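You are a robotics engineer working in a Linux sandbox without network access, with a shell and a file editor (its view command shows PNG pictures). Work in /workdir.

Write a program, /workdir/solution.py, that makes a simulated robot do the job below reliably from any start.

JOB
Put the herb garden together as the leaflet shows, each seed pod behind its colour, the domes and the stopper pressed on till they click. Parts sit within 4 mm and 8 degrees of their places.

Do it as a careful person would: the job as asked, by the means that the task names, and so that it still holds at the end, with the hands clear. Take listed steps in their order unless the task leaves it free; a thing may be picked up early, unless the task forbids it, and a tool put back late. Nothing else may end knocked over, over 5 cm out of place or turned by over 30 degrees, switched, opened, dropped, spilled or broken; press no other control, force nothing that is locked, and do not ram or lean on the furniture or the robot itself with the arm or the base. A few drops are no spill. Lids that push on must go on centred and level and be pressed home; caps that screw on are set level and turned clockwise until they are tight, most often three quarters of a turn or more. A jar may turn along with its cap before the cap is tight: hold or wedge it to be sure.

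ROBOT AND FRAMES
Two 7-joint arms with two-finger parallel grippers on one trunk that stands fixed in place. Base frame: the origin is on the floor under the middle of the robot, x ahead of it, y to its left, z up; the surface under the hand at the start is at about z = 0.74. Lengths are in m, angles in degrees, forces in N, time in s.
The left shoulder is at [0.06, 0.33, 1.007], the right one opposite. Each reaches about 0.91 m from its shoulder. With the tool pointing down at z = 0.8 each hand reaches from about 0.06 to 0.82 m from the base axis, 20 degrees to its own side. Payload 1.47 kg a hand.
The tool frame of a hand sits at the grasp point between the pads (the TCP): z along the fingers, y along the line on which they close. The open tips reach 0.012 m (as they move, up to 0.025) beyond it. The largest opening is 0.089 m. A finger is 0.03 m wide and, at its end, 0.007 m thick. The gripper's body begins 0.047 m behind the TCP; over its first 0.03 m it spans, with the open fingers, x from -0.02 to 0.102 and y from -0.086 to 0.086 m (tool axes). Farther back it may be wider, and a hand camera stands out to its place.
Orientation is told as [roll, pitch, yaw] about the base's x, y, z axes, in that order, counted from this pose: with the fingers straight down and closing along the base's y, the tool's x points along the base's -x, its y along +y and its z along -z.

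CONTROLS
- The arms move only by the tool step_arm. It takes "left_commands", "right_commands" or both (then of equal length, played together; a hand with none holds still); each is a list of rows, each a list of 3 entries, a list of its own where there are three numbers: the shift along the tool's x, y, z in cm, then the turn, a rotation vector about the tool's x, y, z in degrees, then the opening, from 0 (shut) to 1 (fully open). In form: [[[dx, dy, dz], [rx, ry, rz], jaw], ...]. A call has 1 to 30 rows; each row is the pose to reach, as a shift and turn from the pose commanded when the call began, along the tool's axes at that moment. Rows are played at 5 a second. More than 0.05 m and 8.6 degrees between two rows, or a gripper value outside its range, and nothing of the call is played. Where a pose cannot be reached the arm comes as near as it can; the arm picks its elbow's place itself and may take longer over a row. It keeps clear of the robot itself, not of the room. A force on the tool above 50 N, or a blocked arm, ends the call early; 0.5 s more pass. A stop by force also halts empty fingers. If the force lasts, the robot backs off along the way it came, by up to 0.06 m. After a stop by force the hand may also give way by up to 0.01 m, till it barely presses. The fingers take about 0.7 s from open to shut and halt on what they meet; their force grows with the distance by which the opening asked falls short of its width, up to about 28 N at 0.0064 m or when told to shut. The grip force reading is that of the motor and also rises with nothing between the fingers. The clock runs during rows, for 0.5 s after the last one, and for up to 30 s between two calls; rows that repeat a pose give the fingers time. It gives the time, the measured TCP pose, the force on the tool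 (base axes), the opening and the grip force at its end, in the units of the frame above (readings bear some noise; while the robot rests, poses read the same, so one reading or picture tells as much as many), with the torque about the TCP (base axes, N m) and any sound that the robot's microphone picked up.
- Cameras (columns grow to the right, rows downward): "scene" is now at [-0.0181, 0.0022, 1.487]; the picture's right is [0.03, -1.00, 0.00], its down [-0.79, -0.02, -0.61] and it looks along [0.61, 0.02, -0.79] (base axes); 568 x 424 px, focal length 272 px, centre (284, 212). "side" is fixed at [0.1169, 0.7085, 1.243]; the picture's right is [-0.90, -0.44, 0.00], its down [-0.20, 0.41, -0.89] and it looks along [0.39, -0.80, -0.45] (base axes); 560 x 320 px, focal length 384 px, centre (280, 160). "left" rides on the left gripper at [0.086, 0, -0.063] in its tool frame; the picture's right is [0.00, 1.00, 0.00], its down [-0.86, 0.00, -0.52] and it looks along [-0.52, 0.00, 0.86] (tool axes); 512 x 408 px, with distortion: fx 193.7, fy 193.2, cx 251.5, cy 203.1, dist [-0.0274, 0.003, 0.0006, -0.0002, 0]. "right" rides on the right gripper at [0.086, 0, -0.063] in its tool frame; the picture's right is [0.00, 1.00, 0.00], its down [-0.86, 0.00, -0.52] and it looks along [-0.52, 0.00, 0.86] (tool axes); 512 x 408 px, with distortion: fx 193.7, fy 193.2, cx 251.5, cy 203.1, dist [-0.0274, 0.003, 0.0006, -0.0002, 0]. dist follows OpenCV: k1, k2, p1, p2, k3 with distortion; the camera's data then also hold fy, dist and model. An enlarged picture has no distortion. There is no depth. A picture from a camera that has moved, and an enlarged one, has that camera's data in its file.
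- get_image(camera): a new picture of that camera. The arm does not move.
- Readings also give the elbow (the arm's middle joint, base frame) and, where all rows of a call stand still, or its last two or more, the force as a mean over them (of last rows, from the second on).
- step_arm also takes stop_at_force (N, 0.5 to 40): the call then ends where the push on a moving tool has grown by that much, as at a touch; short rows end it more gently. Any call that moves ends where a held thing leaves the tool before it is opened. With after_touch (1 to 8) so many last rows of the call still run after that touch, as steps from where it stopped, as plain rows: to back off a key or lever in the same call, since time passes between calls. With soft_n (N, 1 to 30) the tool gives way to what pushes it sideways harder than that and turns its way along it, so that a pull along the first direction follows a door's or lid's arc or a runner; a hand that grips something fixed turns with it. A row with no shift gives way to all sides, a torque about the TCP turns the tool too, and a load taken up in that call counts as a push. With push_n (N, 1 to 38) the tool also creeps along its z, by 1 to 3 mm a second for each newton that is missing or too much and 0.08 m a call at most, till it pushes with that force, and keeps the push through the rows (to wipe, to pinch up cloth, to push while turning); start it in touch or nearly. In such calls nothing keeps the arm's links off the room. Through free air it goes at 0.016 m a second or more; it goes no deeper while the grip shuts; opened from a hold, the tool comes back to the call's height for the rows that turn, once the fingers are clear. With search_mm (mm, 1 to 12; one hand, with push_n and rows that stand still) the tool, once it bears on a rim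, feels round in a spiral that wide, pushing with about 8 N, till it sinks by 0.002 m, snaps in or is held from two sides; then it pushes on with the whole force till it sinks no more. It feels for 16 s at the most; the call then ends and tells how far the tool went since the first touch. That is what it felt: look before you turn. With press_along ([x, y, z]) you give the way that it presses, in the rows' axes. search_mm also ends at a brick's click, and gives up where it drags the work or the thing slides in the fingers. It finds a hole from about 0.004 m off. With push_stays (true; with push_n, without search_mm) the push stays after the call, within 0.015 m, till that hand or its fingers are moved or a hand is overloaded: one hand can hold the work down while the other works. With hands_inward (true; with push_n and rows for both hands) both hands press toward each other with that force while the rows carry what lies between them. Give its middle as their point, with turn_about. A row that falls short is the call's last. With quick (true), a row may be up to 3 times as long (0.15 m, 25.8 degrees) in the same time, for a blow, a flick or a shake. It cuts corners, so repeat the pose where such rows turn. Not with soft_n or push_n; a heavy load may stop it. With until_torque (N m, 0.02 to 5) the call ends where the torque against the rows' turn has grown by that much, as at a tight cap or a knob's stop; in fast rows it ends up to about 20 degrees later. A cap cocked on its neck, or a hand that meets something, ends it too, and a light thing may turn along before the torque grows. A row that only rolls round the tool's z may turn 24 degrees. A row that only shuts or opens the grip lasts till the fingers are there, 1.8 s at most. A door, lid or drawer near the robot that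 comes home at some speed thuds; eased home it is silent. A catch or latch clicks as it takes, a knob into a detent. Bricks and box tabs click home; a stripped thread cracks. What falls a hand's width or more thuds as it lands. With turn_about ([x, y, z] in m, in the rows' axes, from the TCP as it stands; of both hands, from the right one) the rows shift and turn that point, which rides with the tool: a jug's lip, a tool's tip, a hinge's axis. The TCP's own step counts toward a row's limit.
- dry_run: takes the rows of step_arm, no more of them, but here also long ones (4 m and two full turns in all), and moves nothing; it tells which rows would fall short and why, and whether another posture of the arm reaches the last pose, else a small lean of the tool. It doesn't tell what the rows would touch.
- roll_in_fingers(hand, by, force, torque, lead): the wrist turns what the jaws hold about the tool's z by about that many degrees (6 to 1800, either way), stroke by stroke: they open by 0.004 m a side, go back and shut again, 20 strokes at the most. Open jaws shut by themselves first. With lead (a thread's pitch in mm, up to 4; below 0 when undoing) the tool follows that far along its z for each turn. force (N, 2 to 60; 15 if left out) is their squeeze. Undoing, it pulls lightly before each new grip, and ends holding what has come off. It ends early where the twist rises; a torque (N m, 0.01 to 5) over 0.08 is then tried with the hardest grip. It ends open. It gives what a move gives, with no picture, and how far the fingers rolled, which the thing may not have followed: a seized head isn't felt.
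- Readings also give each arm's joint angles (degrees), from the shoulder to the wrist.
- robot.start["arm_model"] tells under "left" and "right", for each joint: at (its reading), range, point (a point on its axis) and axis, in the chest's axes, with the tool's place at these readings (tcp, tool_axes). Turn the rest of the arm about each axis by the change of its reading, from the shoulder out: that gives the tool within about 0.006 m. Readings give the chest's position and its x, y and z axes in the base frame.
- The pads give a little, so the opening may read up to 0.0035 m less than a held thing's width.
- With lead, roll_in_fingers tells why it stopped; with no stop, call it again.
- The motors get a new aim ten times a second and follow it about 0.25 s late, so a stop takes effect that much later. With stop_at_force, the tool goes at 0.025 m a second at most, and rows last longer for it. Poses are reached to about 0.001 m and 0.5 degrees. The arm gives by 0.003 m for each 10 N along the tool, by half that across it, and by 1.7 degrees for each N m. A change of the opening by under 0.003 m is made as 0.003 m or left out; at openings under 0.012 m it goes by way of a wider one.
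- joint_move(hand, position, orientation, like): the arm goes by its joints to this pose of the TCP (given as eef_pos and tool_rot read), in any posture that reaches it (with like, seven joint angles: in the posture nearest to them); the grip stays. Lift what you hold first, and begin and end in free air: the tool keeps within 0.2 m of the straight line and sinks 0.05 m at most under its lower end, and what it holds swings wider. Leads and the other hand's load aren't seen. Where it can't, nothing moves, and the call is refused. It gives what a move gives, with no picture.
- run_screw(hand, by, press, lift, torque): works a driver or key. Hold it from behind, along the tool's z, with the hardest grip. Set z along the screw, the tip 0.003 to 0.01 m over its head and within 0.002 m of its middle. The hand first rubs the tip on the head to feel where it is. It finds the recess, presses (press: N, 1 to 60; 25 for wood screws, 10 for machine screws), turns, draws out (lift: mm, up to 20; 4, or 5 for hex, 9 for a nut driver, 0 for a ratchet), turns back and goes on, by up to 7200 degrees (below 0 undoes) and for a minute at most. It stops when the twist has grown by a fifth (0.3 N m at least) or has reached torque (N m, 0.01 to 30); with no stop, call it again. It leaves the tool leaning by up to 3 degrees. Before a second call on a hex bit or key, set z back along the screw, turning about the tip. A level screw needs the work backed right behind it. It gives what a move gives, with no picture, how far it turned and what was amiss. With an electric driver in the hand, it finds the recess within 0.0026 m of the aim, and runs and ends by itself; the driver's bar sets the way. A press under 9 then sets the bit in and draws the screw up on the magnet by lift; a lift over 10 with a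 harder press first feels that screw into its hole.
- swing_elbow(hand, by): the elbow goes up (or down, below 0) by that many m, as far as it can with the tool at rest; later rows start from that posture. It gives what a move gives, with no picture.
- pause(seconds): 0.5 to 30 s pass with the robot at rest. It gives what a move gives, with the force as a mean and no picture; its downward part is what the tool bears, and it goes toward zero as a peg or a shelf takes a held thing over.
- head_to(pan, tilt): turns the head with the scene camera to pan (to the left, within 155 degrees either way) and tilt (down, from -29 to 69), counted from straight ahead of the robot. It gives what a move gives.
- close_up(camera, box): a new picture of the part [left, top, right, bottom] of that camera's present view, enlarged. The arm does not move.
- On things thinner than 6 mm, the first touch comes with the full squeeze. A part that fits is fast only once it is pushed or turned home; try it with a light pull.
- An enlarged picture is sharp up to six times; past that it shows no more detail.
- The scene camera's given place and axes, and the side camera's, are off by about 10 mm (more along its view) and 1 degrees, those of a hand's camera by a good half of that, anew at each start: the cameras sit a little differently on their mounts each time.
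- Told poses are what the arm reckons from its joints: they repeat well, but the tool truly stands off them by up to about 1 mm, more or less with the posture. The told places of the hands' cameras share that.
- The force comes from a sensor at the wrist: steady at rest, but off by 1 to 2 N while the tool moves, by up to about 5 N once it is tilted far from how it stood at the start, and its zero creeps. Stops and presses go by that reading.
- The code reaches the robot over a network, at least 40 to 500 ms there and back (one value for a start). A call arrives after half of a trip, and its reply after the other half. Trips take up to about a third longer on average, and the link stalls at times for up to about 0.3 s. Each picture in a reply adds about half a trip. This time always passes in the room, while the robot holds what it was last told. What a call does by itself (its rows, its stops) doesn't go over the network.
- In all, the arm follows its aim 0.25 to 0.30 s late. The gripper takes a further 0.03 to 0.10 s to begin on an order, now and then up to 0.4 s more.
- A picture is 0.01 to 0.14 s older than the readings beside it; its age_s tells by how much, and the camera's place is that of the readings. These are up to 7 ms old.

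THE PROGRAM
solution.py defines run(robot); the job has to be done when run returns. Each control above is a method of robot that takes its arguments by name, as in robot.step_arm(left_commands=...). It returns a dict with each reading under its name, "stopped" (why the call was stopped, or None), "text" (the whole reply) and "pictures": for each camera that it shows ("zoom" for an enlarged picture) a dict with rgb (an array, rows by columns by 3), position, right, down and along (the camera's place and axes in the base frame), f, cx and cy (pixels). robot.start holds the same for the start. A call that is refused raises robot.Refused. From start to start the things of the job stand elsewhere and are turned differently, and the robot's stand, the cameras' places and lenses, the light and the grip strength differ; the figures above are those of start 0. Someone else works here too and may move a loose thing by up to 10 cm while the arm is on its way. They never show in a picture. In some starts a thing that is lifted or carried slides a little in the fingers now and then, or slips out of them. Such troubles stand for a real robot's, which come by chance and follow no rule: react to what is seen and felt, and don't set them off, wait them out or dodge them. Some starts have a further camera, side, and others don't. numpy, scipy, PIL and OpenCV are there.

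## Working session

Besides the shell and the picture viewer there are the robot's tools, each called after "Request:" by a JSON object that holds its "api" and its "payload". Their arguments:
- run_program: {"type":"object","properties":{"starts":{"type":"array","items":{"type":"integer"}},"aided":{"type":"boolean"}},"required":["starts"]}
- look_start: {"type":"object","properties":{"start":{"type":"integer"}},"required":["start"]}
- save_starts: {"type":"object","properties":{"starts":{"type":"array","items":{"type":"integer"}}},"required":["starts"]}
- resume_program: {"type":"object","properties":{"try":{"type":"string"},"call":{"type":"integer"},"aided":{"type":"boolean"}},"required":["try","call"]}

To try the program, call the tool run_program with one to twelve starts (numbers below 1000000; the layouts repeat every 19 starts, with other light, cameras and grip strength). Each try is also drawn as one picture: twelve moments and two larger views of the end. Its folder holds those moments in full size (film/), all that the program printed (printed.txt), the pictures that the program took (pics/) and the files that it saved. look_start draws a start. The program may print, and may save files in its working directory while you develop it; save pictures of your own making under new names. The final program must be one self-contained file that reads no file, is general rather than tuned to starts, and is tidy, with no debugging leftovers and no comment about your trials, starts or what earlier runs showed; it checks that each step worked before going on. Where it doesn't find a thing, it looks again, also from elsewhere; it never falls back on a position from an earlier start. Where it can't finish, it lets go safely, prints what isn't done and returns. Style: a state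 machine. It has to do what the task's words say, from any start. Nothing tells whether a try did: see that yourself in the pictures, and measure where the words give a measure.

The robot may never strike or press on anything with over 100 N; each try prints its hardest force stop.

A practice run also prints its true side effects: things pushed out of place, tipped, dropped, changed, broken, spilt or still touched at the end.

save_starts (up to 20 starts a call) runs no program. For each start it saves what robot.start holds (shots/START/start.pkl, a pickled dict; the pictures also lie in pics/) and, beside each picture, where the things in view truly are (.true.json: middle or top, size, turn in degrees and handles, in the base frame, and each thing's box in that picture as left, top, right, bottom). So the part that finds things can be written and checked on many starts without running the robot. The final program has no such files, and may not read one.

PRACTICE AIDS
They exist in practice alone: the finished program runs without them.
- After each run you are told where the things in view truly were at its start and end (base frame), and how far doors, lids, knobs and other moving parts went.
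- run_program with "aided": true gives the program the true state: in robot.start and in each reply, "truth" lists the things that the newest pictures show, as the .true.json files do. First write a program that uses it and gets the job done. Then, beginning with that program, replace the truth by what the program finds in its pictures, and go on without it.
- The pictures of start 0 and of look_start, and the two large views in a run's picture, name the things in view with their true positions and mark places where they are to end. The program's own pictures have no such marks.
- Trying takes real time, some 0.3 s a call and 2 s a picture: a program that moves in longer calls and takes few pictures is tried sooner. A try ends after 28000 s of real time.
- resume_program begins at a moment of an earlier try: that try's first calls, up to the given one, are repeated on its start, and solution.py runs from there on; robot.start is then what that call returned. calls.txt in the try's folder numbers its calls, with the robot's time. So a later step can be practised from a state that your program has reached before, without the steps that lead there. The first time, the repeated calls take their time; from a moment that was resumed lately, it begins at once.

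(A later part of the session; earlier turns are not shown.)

```bash
cd /workdir/dev; sed -n 330,700p core.py
```

```text
TRAY_FLOOR = TABLE + 4 * MM
LOOSE_HEIGHT = 0.075


def lattice(low, high, spacing):
    """Points all over the faces of a box."""
    lines = [np.linspace(a, b, 2 + int((b - a) / spacing)) for a, b in zip(low, high)]
    points = np.stack(np.meshgrid(*lines), -1).reshape(-1, 3)
    return points[((points == low) | (points == high)).any(1)]


class Rest:
    """One way for a shape to rest on a level surface, with points on it and points just beside it."""

    def __init__(self, shape, tilt, turns):
        corners = shape.corners @ turn(tilt).T
        low, high = corners.min(0), corners.max(0)
        self.pose = pose(-np.append((low + high)[:2] / 2, low[2]), turn(tilt))
        self.height, self.radius = high[2] - low[2], length((high - low)[:2]) / 2
        self.turns = turns
        random = np.random.default_rng(0)
        triangles = apply(self.pose, shape.triangles)
        area = length(np.cross(triangles[:, 1] - triangles[:, 0], triangles[:, 2] - triangles[:, 0]))
        area *= shape.triangles[..., 2].min(1) >= shape.dark_foot
        chosen = triangles[random.choice(len(area), 48, p=area / area.sum())]
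        self.inside = (chosen * random.dirichlet((1, 1, 1), 48)[..., None]).sum(1)
        plan = np.zeros((400, 400), np.uint8)
        for triangle in triangles:
            cv2.fillConvexPoly(plan, (triangle[:, :2] / MM + 200).round().astype(np.int32), 1)
        gap = ndimage.distance_transform_edt(plan == 0)
        ring = cv2.findContours(np.uint8(gap < 4 + 40 * self.radius), cv2.RETR_EXTERNAL, cv2.CHAIN_APPROX_NONE)[0][0]
        ring = MM * (ring[np.linspace(0, len(ring), 24, endpoint=False).astype(int), 0] - 200)
        self.beside = np.array([np.insert(ring, 2, z, 1) for z in (0, self.height)])


class Grip:
    """A way to hold a part: the point `pad` mm along the edge of the finger tips lies at `point` of the part."""

    def __init__(self, width, axes, pad, point, cost=0.0, spare=16):
        self.width, self.opening, self.cost = width * MM, (width + spare) * MM, cost
        self.tool = pose(np.multiply(point, MM) - axes @ (pad * MM, 0, tip_reach(self.width)), axes)


def top_grips(width, lowest, steepest, heading=0, at=(0, 0), cost=0.0):
    """Grips from above, upright or leaning, in which the fingers reach down to `lowest` on the part."""
    return [Grip(width, tool_axes(heading, lean), -8 * np.sign(lean),
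                 (*at, lowest + 7 * math.sin(math.radians(abs(lean)))), cost + (lean / 32) ** 2)
            for lean in range(-steepest, steepest + 1, 10)]


def turning_grips(shape, width, reach, from_top=False):
    """Grips down to `reach` from one end of a round part, that serve while it lies or stands on that end."""
    radius, grips = shape.corners[:, 0].max() / MM - 3.5, []
    for lean in (-90, -70, -50, -35, -30, -25, 0, 55, 60, 65, 90):
        corner = (np.sign(lean) * radius, 0, reach + min(24, radius * math.tan(math.radians(abs(lean)))))
        grips.append(Grip(width, tool_axes(0, lean), 15 * np.sign(lean), corner, spare=14))
        if from_top:
            grips[-1].tool = about(shape.middle, (0, 180, 0)) @ grips[-1].tool
    return grips


class Kind:
    """A kind of part.

    `colour` and `tolerance` are tints (see `tint`) counted from the table's wood, `tilts` are the
    rotation vectors that lead to the ways it may rest, the likeliest first, and `likes` are the
    motions that leave it looking the same.  `turners` holds, for each rest after the first, the
    grips that turn it from there to the rest before.  `slips` are the ways it may move in the fingers
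    (spreads, see `Fit`), each under the factor by which it must fit a picture better than a mere slide.
    """

    def __init__(self, name, shape, colour, tolerance, grips=(), tilts=((0, 0, 0),), likes=(np.eye(4),), turners=()):
        self.name, self.shape, self.grips, self.likes, self.turners = name, shape, grips, np.array(likes), turners
        self.round = len(likes) >= len(SPINS)
        self.ranged = shape is not POST             # whether one picture tells how far away it is
        self.stretch = 4 if shape is POST else 1    # how much less sure its place is along its length
        self.slips = {1.0: (3, 0.7, 3, 0.2, 0.2, 0.3), 1.1: (3, 0.7, 3, 0.4, 3, 0.4)}
        if not self.ranged:
            self.slips = {1.0: (0, 0.7, 3, 0.2, 0, 0.3), 1.5: (0, 1.5, 4, 4, 6, 2)}
        elif not self.round:
            self.slips[1.3] = (3, 1.5, 4, 6, 6, 3)
        self.colour, self.tolerance = np.array(colour), np.array(tolerance)
        self.rests = [Rest(shape, tilt, not self.round or tilt[1] % 180 != 0) for tilt in tilts]
        self.box = lattice(shape.corners.min(0), shape.corners.max(0), 12 * MM)


def half_turns(shape):
    """The motions that turn a shape over about each of its axes, and the one that leaves it."""
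    return [about(shape.middle, vector) for vector in 180 * np.eye(4, 3)]


def round_kind(name, shape, grips, foot, head, colour, tolerance=(0.3, 0.3, 1.0), lying=90):
    """A kind of turned part; `foot` and `head` give the width and reach of its turning grips at either end."""
    turners = [turning_grips(shape, *foot), turning_grips(shape, *head, from_top=True)]
    return Kind(name, shape, colour, tolerance, grips, [(0, 0, 0), (0, lying, 0), (0, 180, 0)], SPINS, turners)


SPINS = [flat_pose(0, 0, 0, yaw) for yaw in range(0, 360, 15)]
WHITE = (-0.22, 0.34, 0.3), (0.13, 0.13, 0.8)
POD_GRIPS = top_grips(28, 42, 30), (28, 26), (28, 15)
BASKET_GRIPS = top_grips(44.3, 22, 20) + top_grips(38, 37.2, 20, cost=2.0), (44.3, 26), (44.3, 5)
LAMP_GRIPS = top_grips(27, 14.8, 20, 0) + top_grips(27, 14.8, 20, 180) + top_grips(36, 7, 30, 90, cost=0.3)
POST_GRIPS = [Grip(width, tool_axes(heading, lean), -15, (*corner, 128), abs(lean + 45) / 50, 8)
              for width, heading, corner in ((24, 90, (0, -3.5)), (16, 0, (-7.5, 0))) for lean in range(-60, -20, 5)]
KINDS = {kind.name: kind for kind in [
    Kind("tank", TANK, *WHITE),
    Kind("deck", DECK, (-0.26, 0.27, 0.3), (0.1, 0.1, 0.6),
         top_grips(12.5, 16, 30, 0, (0, 35)) + top_grips(12.5, 16, 30, 180, (0, 35))),
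    Kind("lamp", LAMP, *WHITE, LAMP_GRIPS),
    Kind("post", POST, (-0.22, 0.34, -0.1), (0.13, 0.13, 1.2), POST_GRIPS, [(90, 0, 0), (0, 90, 0)], half_turns(POST)),
    Kind("filter", FILTER, (-0.72, 0.83, -0.7), (0.3, 0.3, 1.0), top_grips(32, 34, 30), [(0, 0, 0), (0, 90, 0)],
         SPINS + [spin @ half_turns(FILTER)[1] for spin in SPINS], [turning_grips(FILTER, 32, 16)]),
    round_kind("basket", BASKET, *BASKET_GRIPS, (-0.1, 0.3, -2.0), (0.3, 0.3, 0.8), 76),
    round_kind("basil", POD, *POD_GRIPS, (-0.75, -0.3, -0.8)),
    round_kind("chive", POD, *POD_GRIPS, (0.2, 1.0, -0.7)),
    round_kind("thyme", POD, *POD_GRIPS, (0.5, -0.35, -0.7), (0.2, 0.3, 1.2)),
    round_kind("stopper", STOPPER, top_grips(25, 10.3, 30), (25, 13.5), (17.5, 14.5), (-0.68, 0.82, -0.45)),
    round_kind("dome", DOME, top_grips(44, 12, 30), (44, 9), (44, 12), (-0.11, 0.25, -0.3), (0.13, 0.13, 0.5))]}


class Thing:
    """A part of the kit: where it was found, and where it was last seen.  A stray lies on or against others."""

    def __init__(self, kind, place, stray=False):
        self.kind, self.shape, self.origin, self.pose, self.stray = kind, kind.shape, place, place, stray

    @property
    def middle(self):
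        return apply(self.pose, self.shape.middle)

    @property
    def frame(self):
        """A level frame in its middle, with x along its axis if it lies."""
        return flat_pose(*self.middle, bearing(self.pose[:3, 2]))

    @property
    def rest(self):
        """Which of its kind's ways to rest it is nearest to."""
        ups = (self.pose @ self.kind.likes)[:, 2, :3]
        return int(np.argmax([(ups @ rest.pose[2, :3]).max() for rest in self.kind.rests]))

    @property
    def twin(self):
        """The pose that is most easily mistaken for its own: on its other side, end for end or upside down."""
        turns = self.kind.rests[self.rest].turns
        vector = (0, 0, 90) if self.shape is POST else 180 * self.pose[2, :3] if turns else (0, 180, 0)
        twin = self.pose @ about(self.shape.middle * UP, vector)
        own, other = (apply(place, self.shape.corners)[:, 2].min() for place in (self.pose, twin))
        return raised(twin, own - other)

    @property
    def top(self):
        return apply(self.pose, self.shape.corners)[:, 2].max()


class Seat:
    """A part's place (mm, in the tank's frame) and how it goes in.

    The part is lined up `gap` short of the earlier part `host`, meets it when it is `depth` above its
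    place, and should sink by itself till it is less than `free` above it.  From `slack` above it, it
    slides home when let go, or else is pushed home with `force`, and may click.  In its place it tilts
    by `slant` at most.
    """

    def __init__(self, name, kind, place, host, depth, free, slack, force=0, clicks=False, slant=5, gap=5):
        self.name, self.kind, self.pose, self.host = name, KINDS[kind], pose(np.multiply(place, MM)), host
        self.gap, self.depth, self.free, self.slack = gap * MM, depth * MM, free * MM, slack * MM
        self.force, self.clicks, self.slant = force, clicks, slant


def leaflet(herbs):
    """The leaflet's steps, for a deck whose labels show the herbs in this order."""
    holes = list(zip(herbs, HOLES))
    return [
        Seat("filter", "filter", (*RING, 7), "tank", 8, 10, 10, force=18),
        Seat("deck", "deck", (0, 0, 61.8), "tank", 8, -2, 4, slant=0.8),
        *[Seat(f"{herb} basket", "basket", (*hole, 42), "deck", 33, 15, 20) for herb, hole in holes],
        *[Seat(f"{herb} pod", herb, (*hole, 46), f"{herb} basket", 40, 3.5, 20) for herb, hole in holes],
        *[Seat(f"{herb} dome", "dome", (*hole, 77.5), f"{herb} basket", 8.5, 4.5, 4.5, force=21, clicks=True)
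          for herb, hole in holes],
        Seat("stopper", "stopper", (*FILLER, 66), "deck", 8.8, 4.5, 4.5, force=21, clicks=True),
        Seat("post", "post", (*SOCKET, 30), "tank", 40, 3.5, 30),
        Seat("lamp", "lamp", (*SOCKET, 193), "post", 27, 1, 3, gap=15)]


# ----------------------------------------------------------------------------------------------
# Fitting shapes to pictures
# ----------------------------------------------------------------------------------------------


def camera_pose(picture):
    axes = np.array([picture["right"], picture["down"], picture["along"]]).T
    return pose(picture["position"], Rotation.from_matrix(axes).as_matrix())


class View:
    """An enlarged picture of a hand's camera; `screens` are the shapes that ride with the hand, as they stood."""

    DIRECTIONS = 8

    def __init__(self, picture, hand):
        self.told = camera_pose(picture)
        self.focal, self.centre = picture["f"], np.array([picture["cx"], picture["cy"]])
        self.hand, self.screens = hand, [(finger_shape(hand.opening), hand.pose)]
        self.image = cv2.GaussianBlur(picture["rgb"].astype(np.float32), (0, 0), 1.0)
        self.size = np.array(self.image.shape[1::-1])
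        self.noise = max(0.3, float(np.percentile(length(self.slope(0)), 35)))
        self.edge_maps = {}

    @property
    def camera(self):
        return self.told @ self.hand.mount

    def pixels(self, points):
        """Where points given in the camera's frame show in the picture."""
        return self.centre + self.focal * points[..., :2] / np.maximum(points[..., 2:], 0.01)

    def project(self, points):
        return self.pixels(apply(inverse(self.camera), points))

    def contains(self, pixels, margin=4):
        return ((pixels >= margin) & (pixels < self.size - 1 - margin)).all(-1)

    def cast(self, pixels, height):
        """Where the rays through pixels meet the level plane at a height."""
        rays = np.insert((np.asarray(pixels) - self.centre) / self.focal, 2, 1.0, axis=-1) @ self.camera[:3, :3].T
        return self.camera[:3, 3] + rays * ((height - self.camera[2, 3]) / np.minimum(rays[..., 2:], -0.05))

    def scale(self, point):
        """Pixels to the metre at a point."""
        return self.focal / max(0.05, apply(inverse(self.camera), point)[2])

    def slope(self, angle):
        """How fast the colours change along a direction (radians) in the picture."""
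        kernel = np.outer((1, 2, 1), (-1, 0, 1)) / 8
        return cv2.filter2D(self.image, -1, math.cos(angle) * kernel + math.sin(angle) * kernel.T)

    def edge_map(self, radius):
        """For each direction, how clear (0 to 255) an edge across it lies within so many pixels."""
        if radius not in self.edge_maps:
            if radius == 0:
                across = [length(self.slope(k * math.pi / self.DIRECTIONS)) for k in range(self.DIRECTIONS)]
                maps = []
                for k, layer in enumerate(across):
                    clean = np.maximum(layer - across[k - self.DIRECTIONS // 2] - self.noise, 0)
                    ridge = layer / (cv2.dilate(layer, np.ones((3, 3))) + 1e-6)
                    maps.append(255 * clean / (clean + 3 * self.noise) * ridge ** 4)
            else:
                maps = [cv2.GaussianBlur(cv2.dilate(layer, disc(radius)), (0, 0), 0.6 * radius)
                        for layer in self.edge_map(0)]
            self.edge_maps[radius] = np.array(maps, np.uint8)
        return self.edge_maps[radius]

    def edge_points(self, shape, placed, others=(), count=300):
        """A placed shape's edge points that are in sight, with their pixels and the edges' normals."""
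        to_camera = inverse(self.camera)
        local = to_camera @ placed
        eye = inverse(local)[:3, 3]
        points, tangents = shape.outline(eye, 5 / self.scale(apply(placed, shape.middle)))
        seen = apply(local, points)
        index = np.flatnonzero(self.contains(self.pixels(seen)) & (seen[:, 2] > 0.03))
        index = index[np.unique(np.linspace(0, len(index) - 1, min(len(index), 2 * count)).astype(int))]
        for other, place in [(shape, placed), *self.screens, *((thing.shape, thing.pose) for thing in others)]:
            if not other.clear and len(index):
                index = index[~hidden(seen[index], apply(to_camera @ place, other.triangles))]
        index = index[::max(1, round(len(index) / count))]
        pixels = self.pixels(seen[index])
        along = unit(self.pixels(apply(local, points[index] + 1e-4 * tangents[index])) - pixels)
        return points[index], pixels, along[:, ::-1] * (-1, 1)

    def nearest_edges(self, pixels, normals, reach):
        """The picture's edges within reach along the normals: their pixels and how clear they are."""
        steps = np.arange(-reach - 1.5, reach + 1.6, 0.5)
        profile = 0
        for aside in (-2, 0, 2):
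            spots = (pixels + aside * normals[:, ::-1] * (-1, 1))[:, None] + steps[:, None] * normals[:, None]
            profile += cv2.remap(self.image, spots.astype(np.float32), None, cv2.INTER_LINEAR,
                                 borderMode=cv2.BORDER_REPLICATE) / 3
        slope = length(profile[:, 4:] - profile[:, :-4]) / 2
        before, here, after = slope[:, :-2], slope[:, 1:-1], slope[:, 2:]
        strength = np.maximum(here - self.noise, 0)
        strength = strength / (strength + 2 * self.noise) * ((here >= before) & (here > after))
        offset = steps[3:-3] + 0.25 * (before - after) / np.minimum(before - 2 * here + after, -1e-6)
        best = np.arange(len(pixels)), (strength * np.exp(-(steps[3:-3] / reach) ** 2)).argmax(1)
        return pixels + np.clip(offset[best], -reach, reach)[:, None] * normals, strength[best]


def nudge(frame, changes):
    """Motions of the base frame for changes (mm and degrees, last axis) counted in `frame`."""
    motion = np.tile(np.eye(4), changes.shape[:-1] + (1, 1))
    motion[..., :3, :3], motion[..., :3, 3] = turn(changes[..., 3:]), MM * changes[..., :3]
    return frame @ motion @ inverse(frame)


class Fit:
    """A shape fitted to views, starting from a guess.

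    `spread` holds the guess's likely errors along and about the axes of `frame` (mm, degrees;
    0 where it is known).  `others` are things that may stand in the way.
    """

    def __init__(self, views, shape, guess, spread, frame=None, others=()):
        self.views, self.shape, self.guess, self.others = views, shape, guess, others
        self.spread = np.array(spread, float)
        self.frame = guess if frame is None else frame
        self.change = np.zeros(6)
        self.quality, self.count, self.matches = 0.0, 0, []
        self.search()
        for reach in (0.7 * MM, 0.45 * MM, 0.45 * MM):
            self.refine(reach)

    @property
    def pose(self):
        return nudge(self.frame, self.change) @ self.guess

    def pixels(self, view, points, changes):
        local = inverse(view.camera) @ nudge(self.frame, changes) @ self.guess
        return view.pixels(points @ np.swapaxes(local[..., :3, :3], -1, -2) + local[..., None, :3, 3])

    def search(self):
        """Tries many poses on the edge maps, then ever closer round the best ones."""
        random = np.random.default_rng(0)
        lever = np.array([1.0] * 3 + [math.radians(self.shape.radius / MM) * 0.7] * 3)
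        widest = (self.spread * lever).max()
        grain = max(0.4, widest / 5)
        changes = random.normal(size=(int(np.clip(1500 * widest, 1500, 6000)), 6)) * self.spread
        changes[0] = 0
        while True:
            score, total = np.zeros(len(changes)), 0
            for view in self.views:
                points, _, normals = view.edge_points(self.shape, self.pose, self.others, 120)
                radius = grain * MM * view.scale(apply(self.pose, self.shape.middle))
                maps = view.edge_map(2 ** int(np.clip(round(math.log2(radius) - 0.5), 0, 4)))
                direction = np.arctan2(normals[:, 1], normals[:, 0]) * view.DIRECTIONS / math.pi
                direction = direction.round().astype(int) % view.DIRECTIONS
                for part in np.array_split(np.arange(len(changes)), len(changes) // 750):
                    spots = np.clip(self.pixels(view, points, changes[part]) + 0.5, 0, view.size - 1).astype(int)
                    score[part] += maps[direction, spots[..., 1], spots[..., 0]].sum(1) / 255
                total += len(points)
            score = score / max(total, 1) - 0.004 * ((changes / (self.spread + 1e-9)) ** 2).sum(1)
            best = changes[np.argsort(-score)[:40]]
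            self.change = best[0]
            if grain < 0.2:
                return
            steps = random.normal(size=(40, 40, 6)) * np.minimum(0.8 * grain / lever, 0.5 * self.spread)
            steps[0] = 0
            changes = (best + steps).reshape(-1, 6)
            grain *= 0.55

    def refine(self, reach):
        """Pairs the shape's edges with the nearest in the pictures and solves for the pose."""
        self.matches = []
        for view in self.views:
            points, pixels, normals = view.edge_points(self.shape, self.pose, self.others)
            if len(points):
                span = max(1.5, reach * view.scale(apply(self.pose, self.shape.middle)))
                self.matches.append((view, points, normals, span, *view.nearest_edges(pixels, normals, span)))
        if not self.matches:
            return
        clearness = np.concatenate([match[-1] for match in self.matches])
        for _ in range(4):
            trials = self.change + 0.01 * np.vstack([np.zeros(6), np.diag(self.spread)])
            gaps = np.hstack([((self.pixels(view, points, trials) - found) * normals).sum(-1) / span
                              for view, points, normals, span, found, _ in self.matches])
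            slopes = (gaps[1:] - gaps[0]) / 0.01
            weighted = slopes * clearness / (1 + (gaps[0] / 0.35) ** 2) * 1.5
            prior = self.change / (self.spread + 1e-9)
            self.change = self.change - self.spread * np.linalg.solve(
                weighted @ slopes.T + np.eye(6), weighted @ gaps[0] + prior)
        self.count = len(clearness)
        self.quality = float((clearness * np.exp(-(gaps[0] / 0.7) ** 2)).mean())
```

```bash
cd /workdir/dev; sed -n 700,1080p core.py
```

```text
        self.quality = float((clearness * np.exp(-(gaps[0] / 0.7) ** 2)).mean())


def likeliest(expected, *others, doubt=1.25):
    """The expected fit, unless another is better by a factor."""
    return max([expected, *others], key=lambda fit: fit.quality * (doubt if fit is expected else 1))


# ----------------------------------------------------------------------------------------------
# Finding things
# ----------------------------------------------------------------------------------------------


WOOD = (0, 0, -0.2), (0.12, 0.12, 1.0)
TRAY = (0.04, 0.14, -0.7), (0.12, 0.14, 1.2)


def tint(image):
    """Log ratios of red and of blue to green, and log brightness; light only adds to these."""
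    red, green, blue = np.moveaxis(np.log(image + 4), -1, 0)
    return np.stack([red - green, blue - green, (red + green + blue) / 3], -1)


def wood_tint(views):
    """The tint of the table top, which is most of what is bright and warmer than white in views of the table."""
    tints = np.concatenate([tint(view.image[::4, ::4]).reshape(-1, 3) for view in views])
    white = np.percentile(tints[tints[:, 2] > np.percentile(tints[:, 2], 60), 1], 97)
    warm = tints[tints[:, 1] < white - 0.22]
    return np.median(warm[warm[:, 2] > np.median(warm[:, 2])], 0)


def likeness(view, colour, tolerance):
    """How well each pixel of a view matches a colour, from 0 to 1."""
    off = (tint(view.image) - view.hand.wood - colour) / tolerance
    return 1 / (1 + (0.7 * (off ** 2).sum(-1)) ** 2)


def covered(view, things, margin):
    """The pixels of a view that things or the hand's own fingers cover."""
    mask = np.zeros(view.size[::-1], np.uint8)
    for shape, place in view.screens + [(thing.shape, thing.pose) for thing in things]:
        for triangle in view.project(apply(place, shape.triangles)).round().astype(np.int32):
            cv2.fillConvexPoly(mask, triangle, 1)
    return cv2.dilate(mask, np.ones((2 * margin + 1,) * 2)) > 0


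def sample(view, layer, points):
    """The values of a picture's layer where points show; NaN outside the picture."""
    pixels = view.project(points)
    column, row = np.moveaxis(np.clip(pixels.round(), 0, view.size - 1).astype(int), -1, 0)
    return np.where(view.contains(pixels, 0)[..., None], layer[row, column], np.nan)


def best_sample(views, layers, points):
    """The highest value that any view's layer has where points show; NaN where none shows them."""
    return np.fmax.reduce([sample(view, layer[..., None], points)[..., 0] for view, layer in zip(views, layers)])


def bareness(view):
    """How well each pixel matches the table's wood or the trays."""
    return np.maximum(likeness(view, *WOOD), likeness(view, *TRAY))


def patch_score(views, layers, rest, spots):
    """How well views show a thing's colour on it and bare ground beside it, for rows of (x, y, z, yaw)."""
    cos, sin = np.cos(np.radians(spots[:, 3:])), np.sin(np.radians(spots[:, 3:]))
    x, y, z = np.concatenate([rest.inside, *rest.beside]).T
    points = np.stack([cos * x - sin * y, sin * x + cos * y, z + 0 * cos], -1) + spots[:, None, :3]
    total, weight = 0, 0
    for view, layer in zip(views, layers):
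        inside, low, high = np.split(sample(view, layer, points), [len(rest.inside), -len(rest.beside[1])], 1)
        seen = np.isfinite(inside[..., 0]).mean(1)
        beside = np.nan_to_num(np.fmax(low[..., 1], high[..., 1]), nan=0.6).mean(1)
        total, weight = total + np.nan_to_num(inside[..., 0]).mean(1) * beside * seen ** 2, weight + seen ** 3
    return total / np.maximum(weight, 1)


def proposals(views, layers, rest, floor, count):
    """The likeliest distinct places of a thing that rests in a given way, with their scores."""
    random = np.random.default_rng(0)
    step = np.array([1, 1, 0, 0]) * (2 * MM + rest.radius / 12) + [0, 0, 0, 8 * rest.turns]
    seeds = np.concatenate([view.cast(np.argwhere(layer[..., 0] > 0.3)[:, ::-1], floor + rest.height / 2)
                            for view, layer in zip(views, layers)])
    seeds = np.unique((seeds[:, :2] / step[0] / 2).round(), axis=0) * step[0] * 2
    yaws = np.arange(0, 360, 12) if rest.turns else [0]
    spots = np.array([(x, y, floor, yaw) for x, y in seeds for yaw in yaws]).reshape(-1, 4)
    scores = np.concatenate([patch_score(views, layers, rest, part) for part in np.array_split(spots, 20)])
    found = []
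    while len(found) < 5 * count and len(spots) and scores.max() > 0.15:
        best = first = spots[scores.argmax()]
        for shrink in (1, 1, 0.7, 0.5, 0.3, 0.2):
            trials = np.vstack([best, best + shrink * step * random.normal(size=(200, 4))])
            trial_scores = patch_score(views, layers, rest, trials)
            best = trials[trial_scores.argmax()]
        found.append((trial_scores.max(), flat_pose(*best) @ rest.pose))
        for spot in (first, best):
            near = length(spots[:, :2] - spot[:2]) < 0.015 + 0.6 * rest.radius
            scores[near & (np.abs(wrap(spots[:, 3] - spot[3])) < 60)] = 0
    return sorted(found, key=lambda entry: -entry[0])[:count]


def colour_layers(views, kind, known):
    """For each view: where it shows the kind's colour, and where bare ground, leaving out known things."""
    layers = []
    for view in views:
        colour = likeness(view, kind.colour, kind.tolerance)
        layers.append(np.dstack([colour, np.clip(bareness(view) - colour, 0, 1)]))
        layers[-1][covered(view, known, 2)] = np.nan
    return layers


def showing(views, point, margin=20):
    return [view for view in views if view.contains(view.project(point), margin)]


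def detect(views, kind, known, count, floor=TRAY_FLOOR, unsure=1.5, least=0.14):
    """Up to `count` things of a kind, besides the known things, that rest within about `unsure` mm of a height."""
    layers = colour_layers(views, kind, known)
    rated = []
    for rank, rest in enumerate(kind.rests):
        for score, guess in proposals(views, layers, rest, floor, count + 3):
            if score > 0.25:
                slack, frame = 3 + 30 * rest.radius, Thing(kind, guess).frame
                spread = (kind.stretch * slack, slack, unsure * kind.ranged, 0, 0, 3 * rest.turns)
                guesses = [guess, Thing(kind, guess).twin] if kind.shape in (TANK, DECK) else [guess]
                fit = likeliest(*[Fit(showing(views, frame[:3, 3], 0), kind.shape, one, spread, frame, known)
                                  for one in guesses], doubt=1)
                if score * fit.quality > least:
                    rated.append((score ** 2 * fit.quality * (0.7 if rank else 1), Thing(kind, fit.pose)))
    found = []
    for _, thing in sorted(rated, key=lambda entry: -entry[0]):
        if all(length(thing.middle - other.middle) > 0.03 for other in found):
            found.append(thing)
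    return found[:count]


class Blob:
    """The space near a point that views show in a kind's colour, leaving out known things of that colour."""

    CELL = 4 * MM

    def __init__(self, views, kind, near, known):
        self.kind, self.corner = kind, np.append(near[:2] - 0.18, TABLE)
        self.grid = self.corner + self.CELL * np.stack(np.indices((90, 90, 40)), -1)
        alike = [thing for thing in known if length((thing.kind.colour - kind.colour) / kind.tolerance) < 0.8]
        layers = [likeness(view, kind.colour, kind.tolerance) for view in views]
        shown = np.array([sample(view, np.where(covered(view, alike, 2), np.nan, layer)[..., None], self.grid)[..., 0]
                          for view, layer in zip(views, layers)])
        self.density = (np.nansum(shown, 0) / np.maximum(np.isfinite(shown).sum(0) + 0.3, 2.5)) ** 2

    def fill(self, poses, beside=False):
        """The mean density on the kind's shape, or just beside it, for each of many poses."""
        rest = self.kind.rests[0]
        points = apply(inverse(rest.pose), np.vstack(rest.beside) if beside else rest.inside)
        cells = (spread_out(points, poses) - self.corner) / self.CELL
        return ndimage.map_coordinates(self.density, np.moveaxis(cells, -1, 0), order=1).mean(1)

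    def guesses(self, count):
        """Poses in many attitudes in which the kind's shape fills the densest places well."""
        shape, turns, random = self.kind.shape, not self.kind.round, np.random.default_rng(0)
        attitudes = [turn((0, 0, 137.5 * index)) @ turn((0, math.degrees(math.acos(z)), 0)) @ turn((0, 0, spin))
                     for index, z in enumerate(np.linspace(1, -1, 30)) for spin in range(0, 360, 45 if turns else 360)]
        spread = np.repeat((min(40, shape.radius / MM), 60 * turns), 3)
        blur, rated = ndimage.gaussian_filter(self.density, shape.radius / self.CELL / 3, mode="constant"), []
        for _ in range(3):
            peak = self.grid[np.unravel_index(blur.argmax(), blur.shape)]
            blur[length(self.grid - peak) < 1.3 * shape.radius] = 0
            poses = np.array([pose(peak, axes) @ pose(-shape.middle) for axes in attitudes])
            for step in (0.3, 0.3, 0.2, 0.2, 0.1, 0.1, 0.05):
                changes = np.vstack([np.zeros(6), step * spread * random.normal(size=(39, 6))])
                trials = (poses[:, None] @ nudge(pose(shape.middle), changes)).reshape(-1, 4, 4)
                scores = (self.fill(trials) - 0.7 * self.fill(trials, beside=True)).reshape(len(poses), -1)
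                poses = trials[len(changes) * np.arange(len(poses)) + scores.argmax(1)]
            rated += zip(scores.max(1), poses)
        rated.sort(key=lambda entry: -entry[0])
        return [place for score, place in rated[:count] if score > max(0.05, 0.4 * rated[0][0])]


def find_stray(views, lost, known):
    """The things (one at most) that are like a lost one and lie at or near its last place, in whatever pose."""
    kind, shape, fits = lost.kind, lost.shape, []
    blob = Blob(views, kind, lost.middle, known)
    guesses = [lost.pose, *blob.guesses(45)]
    for spread in ((4, 4, 4, 10, 10, 5), (4, 4, 4, 6, 6, 3), (2, 2, 2, 4, 4, 2)):
        frames = [guess @ pose(shape.middle) for guess in guesses]
        fits = [Fit(showing(views, frame[:3, 3], 0), shape, guess, spread, frame, known)
                for guess, frame in zip(guesses, frames)]
        fits.sort(key=lambda fit: -fit.quality * math.sqrt(blob.fill(fit.pose[None])[0]))
        guesses = [fit.pose for fit in fits[:4]] + [fits[0].pose @ flip for flip in half_turns(shape)[:3]]
    return [Thing(kind, fit.pose, stray=True) for fit in fits[:1] if fit.quality > 0.33]


def still_there(views, thing, others):
    """Whether the views that show a thing's place show the thing."""
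    seeing, kind = showing(views, thing.middle), thing.kind
    if not seeing:
        return True
    skin = apply(thing.pose @ inverse(kind.rests[0].pose), kind.rests[0].inside)
    colour = [sample(view, likeness(view, kind.colour, kind.tolerance)[..., None], skin) for view in seeing]
    fit = Fit(seeing, thing.shape, thing.pose, (1.5, 1.5, 1, 0, 0, 0.7), pose(thing.middle), others)
    return np.nanmean(colour) > 0.35 and fit.quality > 0.25


def read_labels(views, deck):
    """The herbs whose colours the deck's labels show, hole by hole."""
    labels = MM * np.array([lattice((x - 22, y - 5, DECK_TOP), (x + 22, y + 5, DECK_TOP), 3) for x, y in LABELS])
    tints = np.hstack([sample(view, tint(view.image) - view.hand.wood, apply(deck.pose, labels)) for view in views])
    hues = unit(np.array([KINDS[herb].colour - deck.kind.colour for herb in HERBS])[:, :2])
    strengths = np.nanpercentile((tints - deck.kind.colour)[..., :2] @ hues.T, 75, axis=1)
    herbs = [HERBS[row.argmax()] for row in strengths if row.max() > 0.12]
    if len(set(herbs)) < len(HERBS):
        raise Setback("the deck's labels can't be read")
    return herbs


def find_mark(views, hand):
    """The deck or the lamp in views from above; how high it seems to lie tells how far along its view the camera is."""
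    marks = [thing for name in ("deck", "lamp") for thing in detect(views, KINDS[name], [], 1, unsure=14, least=0.25)]
    if not marks:
        raise Setback(f"the {hand.side} camera shows neither the deck nor the lamp")
    mark = min(marks, key=lambda thing: abs(thing.middle[1] - hand.arm.shoulder[1]))
    sight = views[0].camera[:3, 2]
    offset = (TRAY_FLOOR - mark.pose[2, 3]) / sight[2]
    hand.mount, mark.pose = hand.mount @ pose(offset * UP), shifted(mark.pose, offset * sight)
    return mark


def solve_mount(fits):
    """How a camera truly sits on its mount and where a level thing is, from fits of it seen from several sides."""
    place = fits[0].guess

    def gaps(values):
        mount, placed = nudge(np.eye(4), values[:6]), nudge(place, values[6:]) @ place
        rows = [values / (15, 15, 15, 2, 2, 2, 30, 30, 0.01, 0.02, 0.02, 5)]
        for view, points, normals, _, found, clearness in (match for fit in fits for match in fit.matches):
            pixels = view.pixels(apply(inverse(view.told @ mount) @ placed, points))
            rows.append(((pixels - found) * normals).sum(1) * clearness / view.scale(place[:3, 3]) / MM)
        return np.concatenate(rows)

    best = optimize.least_squares(gaps, np.zeros(12), loss="soft_l1")
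    return nudge(np.eye(4), best.x[:6]), nudge(place, best.x[6:]) @ place


def fit_mount(views, hand, mark):
    """Corrects a camera's mount and a mark's pose till the views agree; tells how far (mm) each is then off."""
    for slack, share in ((10, 0.8), (7, 0.6), (4, 0), (2, 0), (3, 0)):
        spread = slack * np.array([1, 1, 0.7, 0.05, 0.05, 0.15])
        fits = [Fit([view], mark.shape, mark.pose, spread, pose(mark.middle)) for view in views]
        least = share * np.median([fit.quality for fit in fits])
        hand.mount, mark.pose = solve_mount([fit for fit in fits if fit.quality >= least])
    return np.array([length(fit.change[:2]) if fit.quality > 0.3 else np.inf for fit in fits])
# ----------------------------------------------------------------------------------------------
# The hands
# ----------------------------------------------------------------------------------------------


class Setback(Exception):
    """A step did not work out."""


class Hand:
    """One arm with its gripper and camera."""

    FLIP = np.diag([-1.0, 1.0, -1.0])

    def __init__(self, robot, side):
        self.robot, self.side, start = robot, side, robot.start
        self.sign = 1 if side == "left" else -1
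        self.arm = Kinematics(start["arm_model"][side], pose(start["chest position"], np.array(start["chest axes"]).T))
        self.jaw, self.held_width, self.clicked = FULL_OPENING, 0.0, False
        self.read(start)
        picture = start["pictures"][side]
        self.lens = inverse(self.pose) @ camera_pose(picture)
        self.focal, self.centre = picture["f"], np.array([picture["cx"], picture["cy"]])
        self.size = np.array(picture["rgb"].shape[1::-1])
        self.mount, self.wood, self.calibrated = np.eye(4), None, False

    @property
    def height(self):
        return self.pose[2, 3]

    @property
    def pads(self):
        """A level frame between the ends of the fingers, with x toward the camera's side."""
        return flat_pose(*apply(self.pose, (0, 0, tip_reach(self.opening) - 6 * MM)), bearing(self.pose[:3, 0]))

    def read(self, reply, asked=None):
        """Takes in a reply.  Moves count from `goal`: the pose asked for if it was reached, else the one read."""
        angles = Rotation.from_euler("xyz", reply[self.side + "_tool_rot"], degrees=True)
        self.pose = pose(reply[self.side + "_eef_pos"], angles.as_matrix() @ self.FLIP)
        self.joints = np.array(reply[self.side + "_joint angles"])
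        self.force = np.array(reply[self.side + "_force"])
        self.opening = reply[self.side + "_grip_width"]
        self.stopped = reply.get("stopped")
        reached = asked is not None and not self.stopped and length(asked[:3, 3] - self.pose[:3, 3]) < 2.5 * MM
        self.goal = asked if reached and length(turn_vector(asked[:3, :3].T @ self.pose[:3, :3])) < 1 else self.pose
        self.clicked |= any(word in str(reply.get("heard")) for word in ("snap", "click"))
        if self.held_width and self.opening < self.held_width / 2:
            self.held_width = 0.0
            raise Setback("the part slipped out of the fingers")

    def move(self, target=None, jaw=None, step=0.04, rest=1, **options):
        """Goes straight to a pose, in rows no longer than `step`, and rests there for some rows."""
        target = self.goal if target is None else target
        self.jaw = self.jaw if jaw is None else min(jaw, FULL_OPENING)
        way = inverse(self.goal) @ target
        shift, twist = way[:3, 3], turn_vector(way[:3, :3])
        count = max(1, math.ceil(length(shift) / step), math.ceil(length(twist) / 8))
        shares = np.minimum(np.arange(1, count + rest + 1) / count, 1)[:30]
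        rows = [[(100 * share * shift).tolist(), (share * twist).tolist(), self.jaw / FULL_OPENING] for share in shares]
        self.read(self.robot.step_arm(**{self.side + "_commands": rows}, **options), None if options else target)
        if self.stopped and not options:
            raise Setback(f"the {self.side} hand was stopped: {self.stopped}")
        if count > 30 and not self.stopped:
            self.move(target, None, step, rest, **options)
        elif not options and self.goal is not target:
            self.read(self.robot.pause(seconds=0.5), target)

    def lower(self, height, force=3.0):
        """Goes gently straight down toward a height; tells whether it met something on the way."""
        self.move(raised(self.goal, height - self.goal[2, 3]), step=4 * MM, stop_at_force=force)
        return bool(self.stopped)

    def lift(self, height, idle):
        """Lifts what it holds, unless a short pull shows that more hangs on it; tells whether it did."""
        start = self.pose
        self.move(raised(start, 6 * MM), step=4 * MM, rest=3)
        free = self.force[2] > idle[2] - 3
        self.move(raised(start, height * free), step=0.01, rest=0)
        return free

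    def press(self, force, idle, **options):
        """Presses straight down on what it touches, then eases off; `idle` is the force read in free air."""
        down = (self.pose[:3, :3].T @ -UP).tolist()
        self.move(rest=9, push_n=float(np.clip(force + idle[2], 1, 38)), press_along=down, **options)
        self.move(rest=7, push_n=float(max(1, 1 + idle[2])), press_along=down)

    def swing(self, target, joints, splits=3):
        """Goes to a pose by the joints, into the posture nearest to the given one, if need be in stages."""
        angles = Rotation.from_matrix(target[:3, :3] @ self.FLIP).as_euler("xyz", degrees=True)
        try:
            reply = self.robot.joint_move(hand=self.side, position=target[:3, 3].tolist(),
                                          orientation=angles.tolist(), like=joints.tolist())
        except self.robot.Refused:
            if not splits:
                return self.move(target)
            halfway = (self.joints + joints) / 2
            self.swing(self.arm.forward(halfway[None])[0][0], halfway, splits - 1)
            return self.swing(target, joints, splits - 1)
        self.read(reply, target)
        if self.stopped:
            raise Setback(f"the {self.side} hand was stopped: {self.stopped}")

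    def picture(self, box):
        reply = self.robot.close_up(camera=self.side, box=[int(round(edge)) for edge in box])
        return View(reply["pictures"]["zoom"], self)

    def look(self, point, radius):
        """An enlarged picture of what lies round a point."""
        seen = apply(inverse(self.pose @ self.lens @ self.mount), point)
        depth = max(seen[2], 0.03)
        half = np.clip(2 * self.focal * radius / depth / self.size[1], 1 / 6, 1) * self.size / 2
        middle = np.clip(self.centre + self.focal * seen[:2] / depth, half, self.size - half)
        return self.picture([*(middle - half), *(middle + half)])


# ----------------------------------------------------------------------------------------------
# Room to move
# ----------------------------------------------------------------------------------------------


@functools.lru_cache(maxsize=64)
def hand_points(opening):
    """Points all over the fingers, the gripper, its camera and the wrist, in the tool's frame."""
    boxes = [((x - a / 2, y - b / 2, z), (x + a / 2, y + b / 2, z + c), 4 + b / 4)
             for x, y, z, a, b, c in finger_boxes(opening)]
    boxes += [((-20, -55, -80), (102, 55, -47), 11), ((-40, -55, -170), (55, 55, -77), 16),
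              ((-65, -65, -300), (65, 65, -170), 30)]
    return MM * np.concatenate([lattice(*box) for box in boxes])
```

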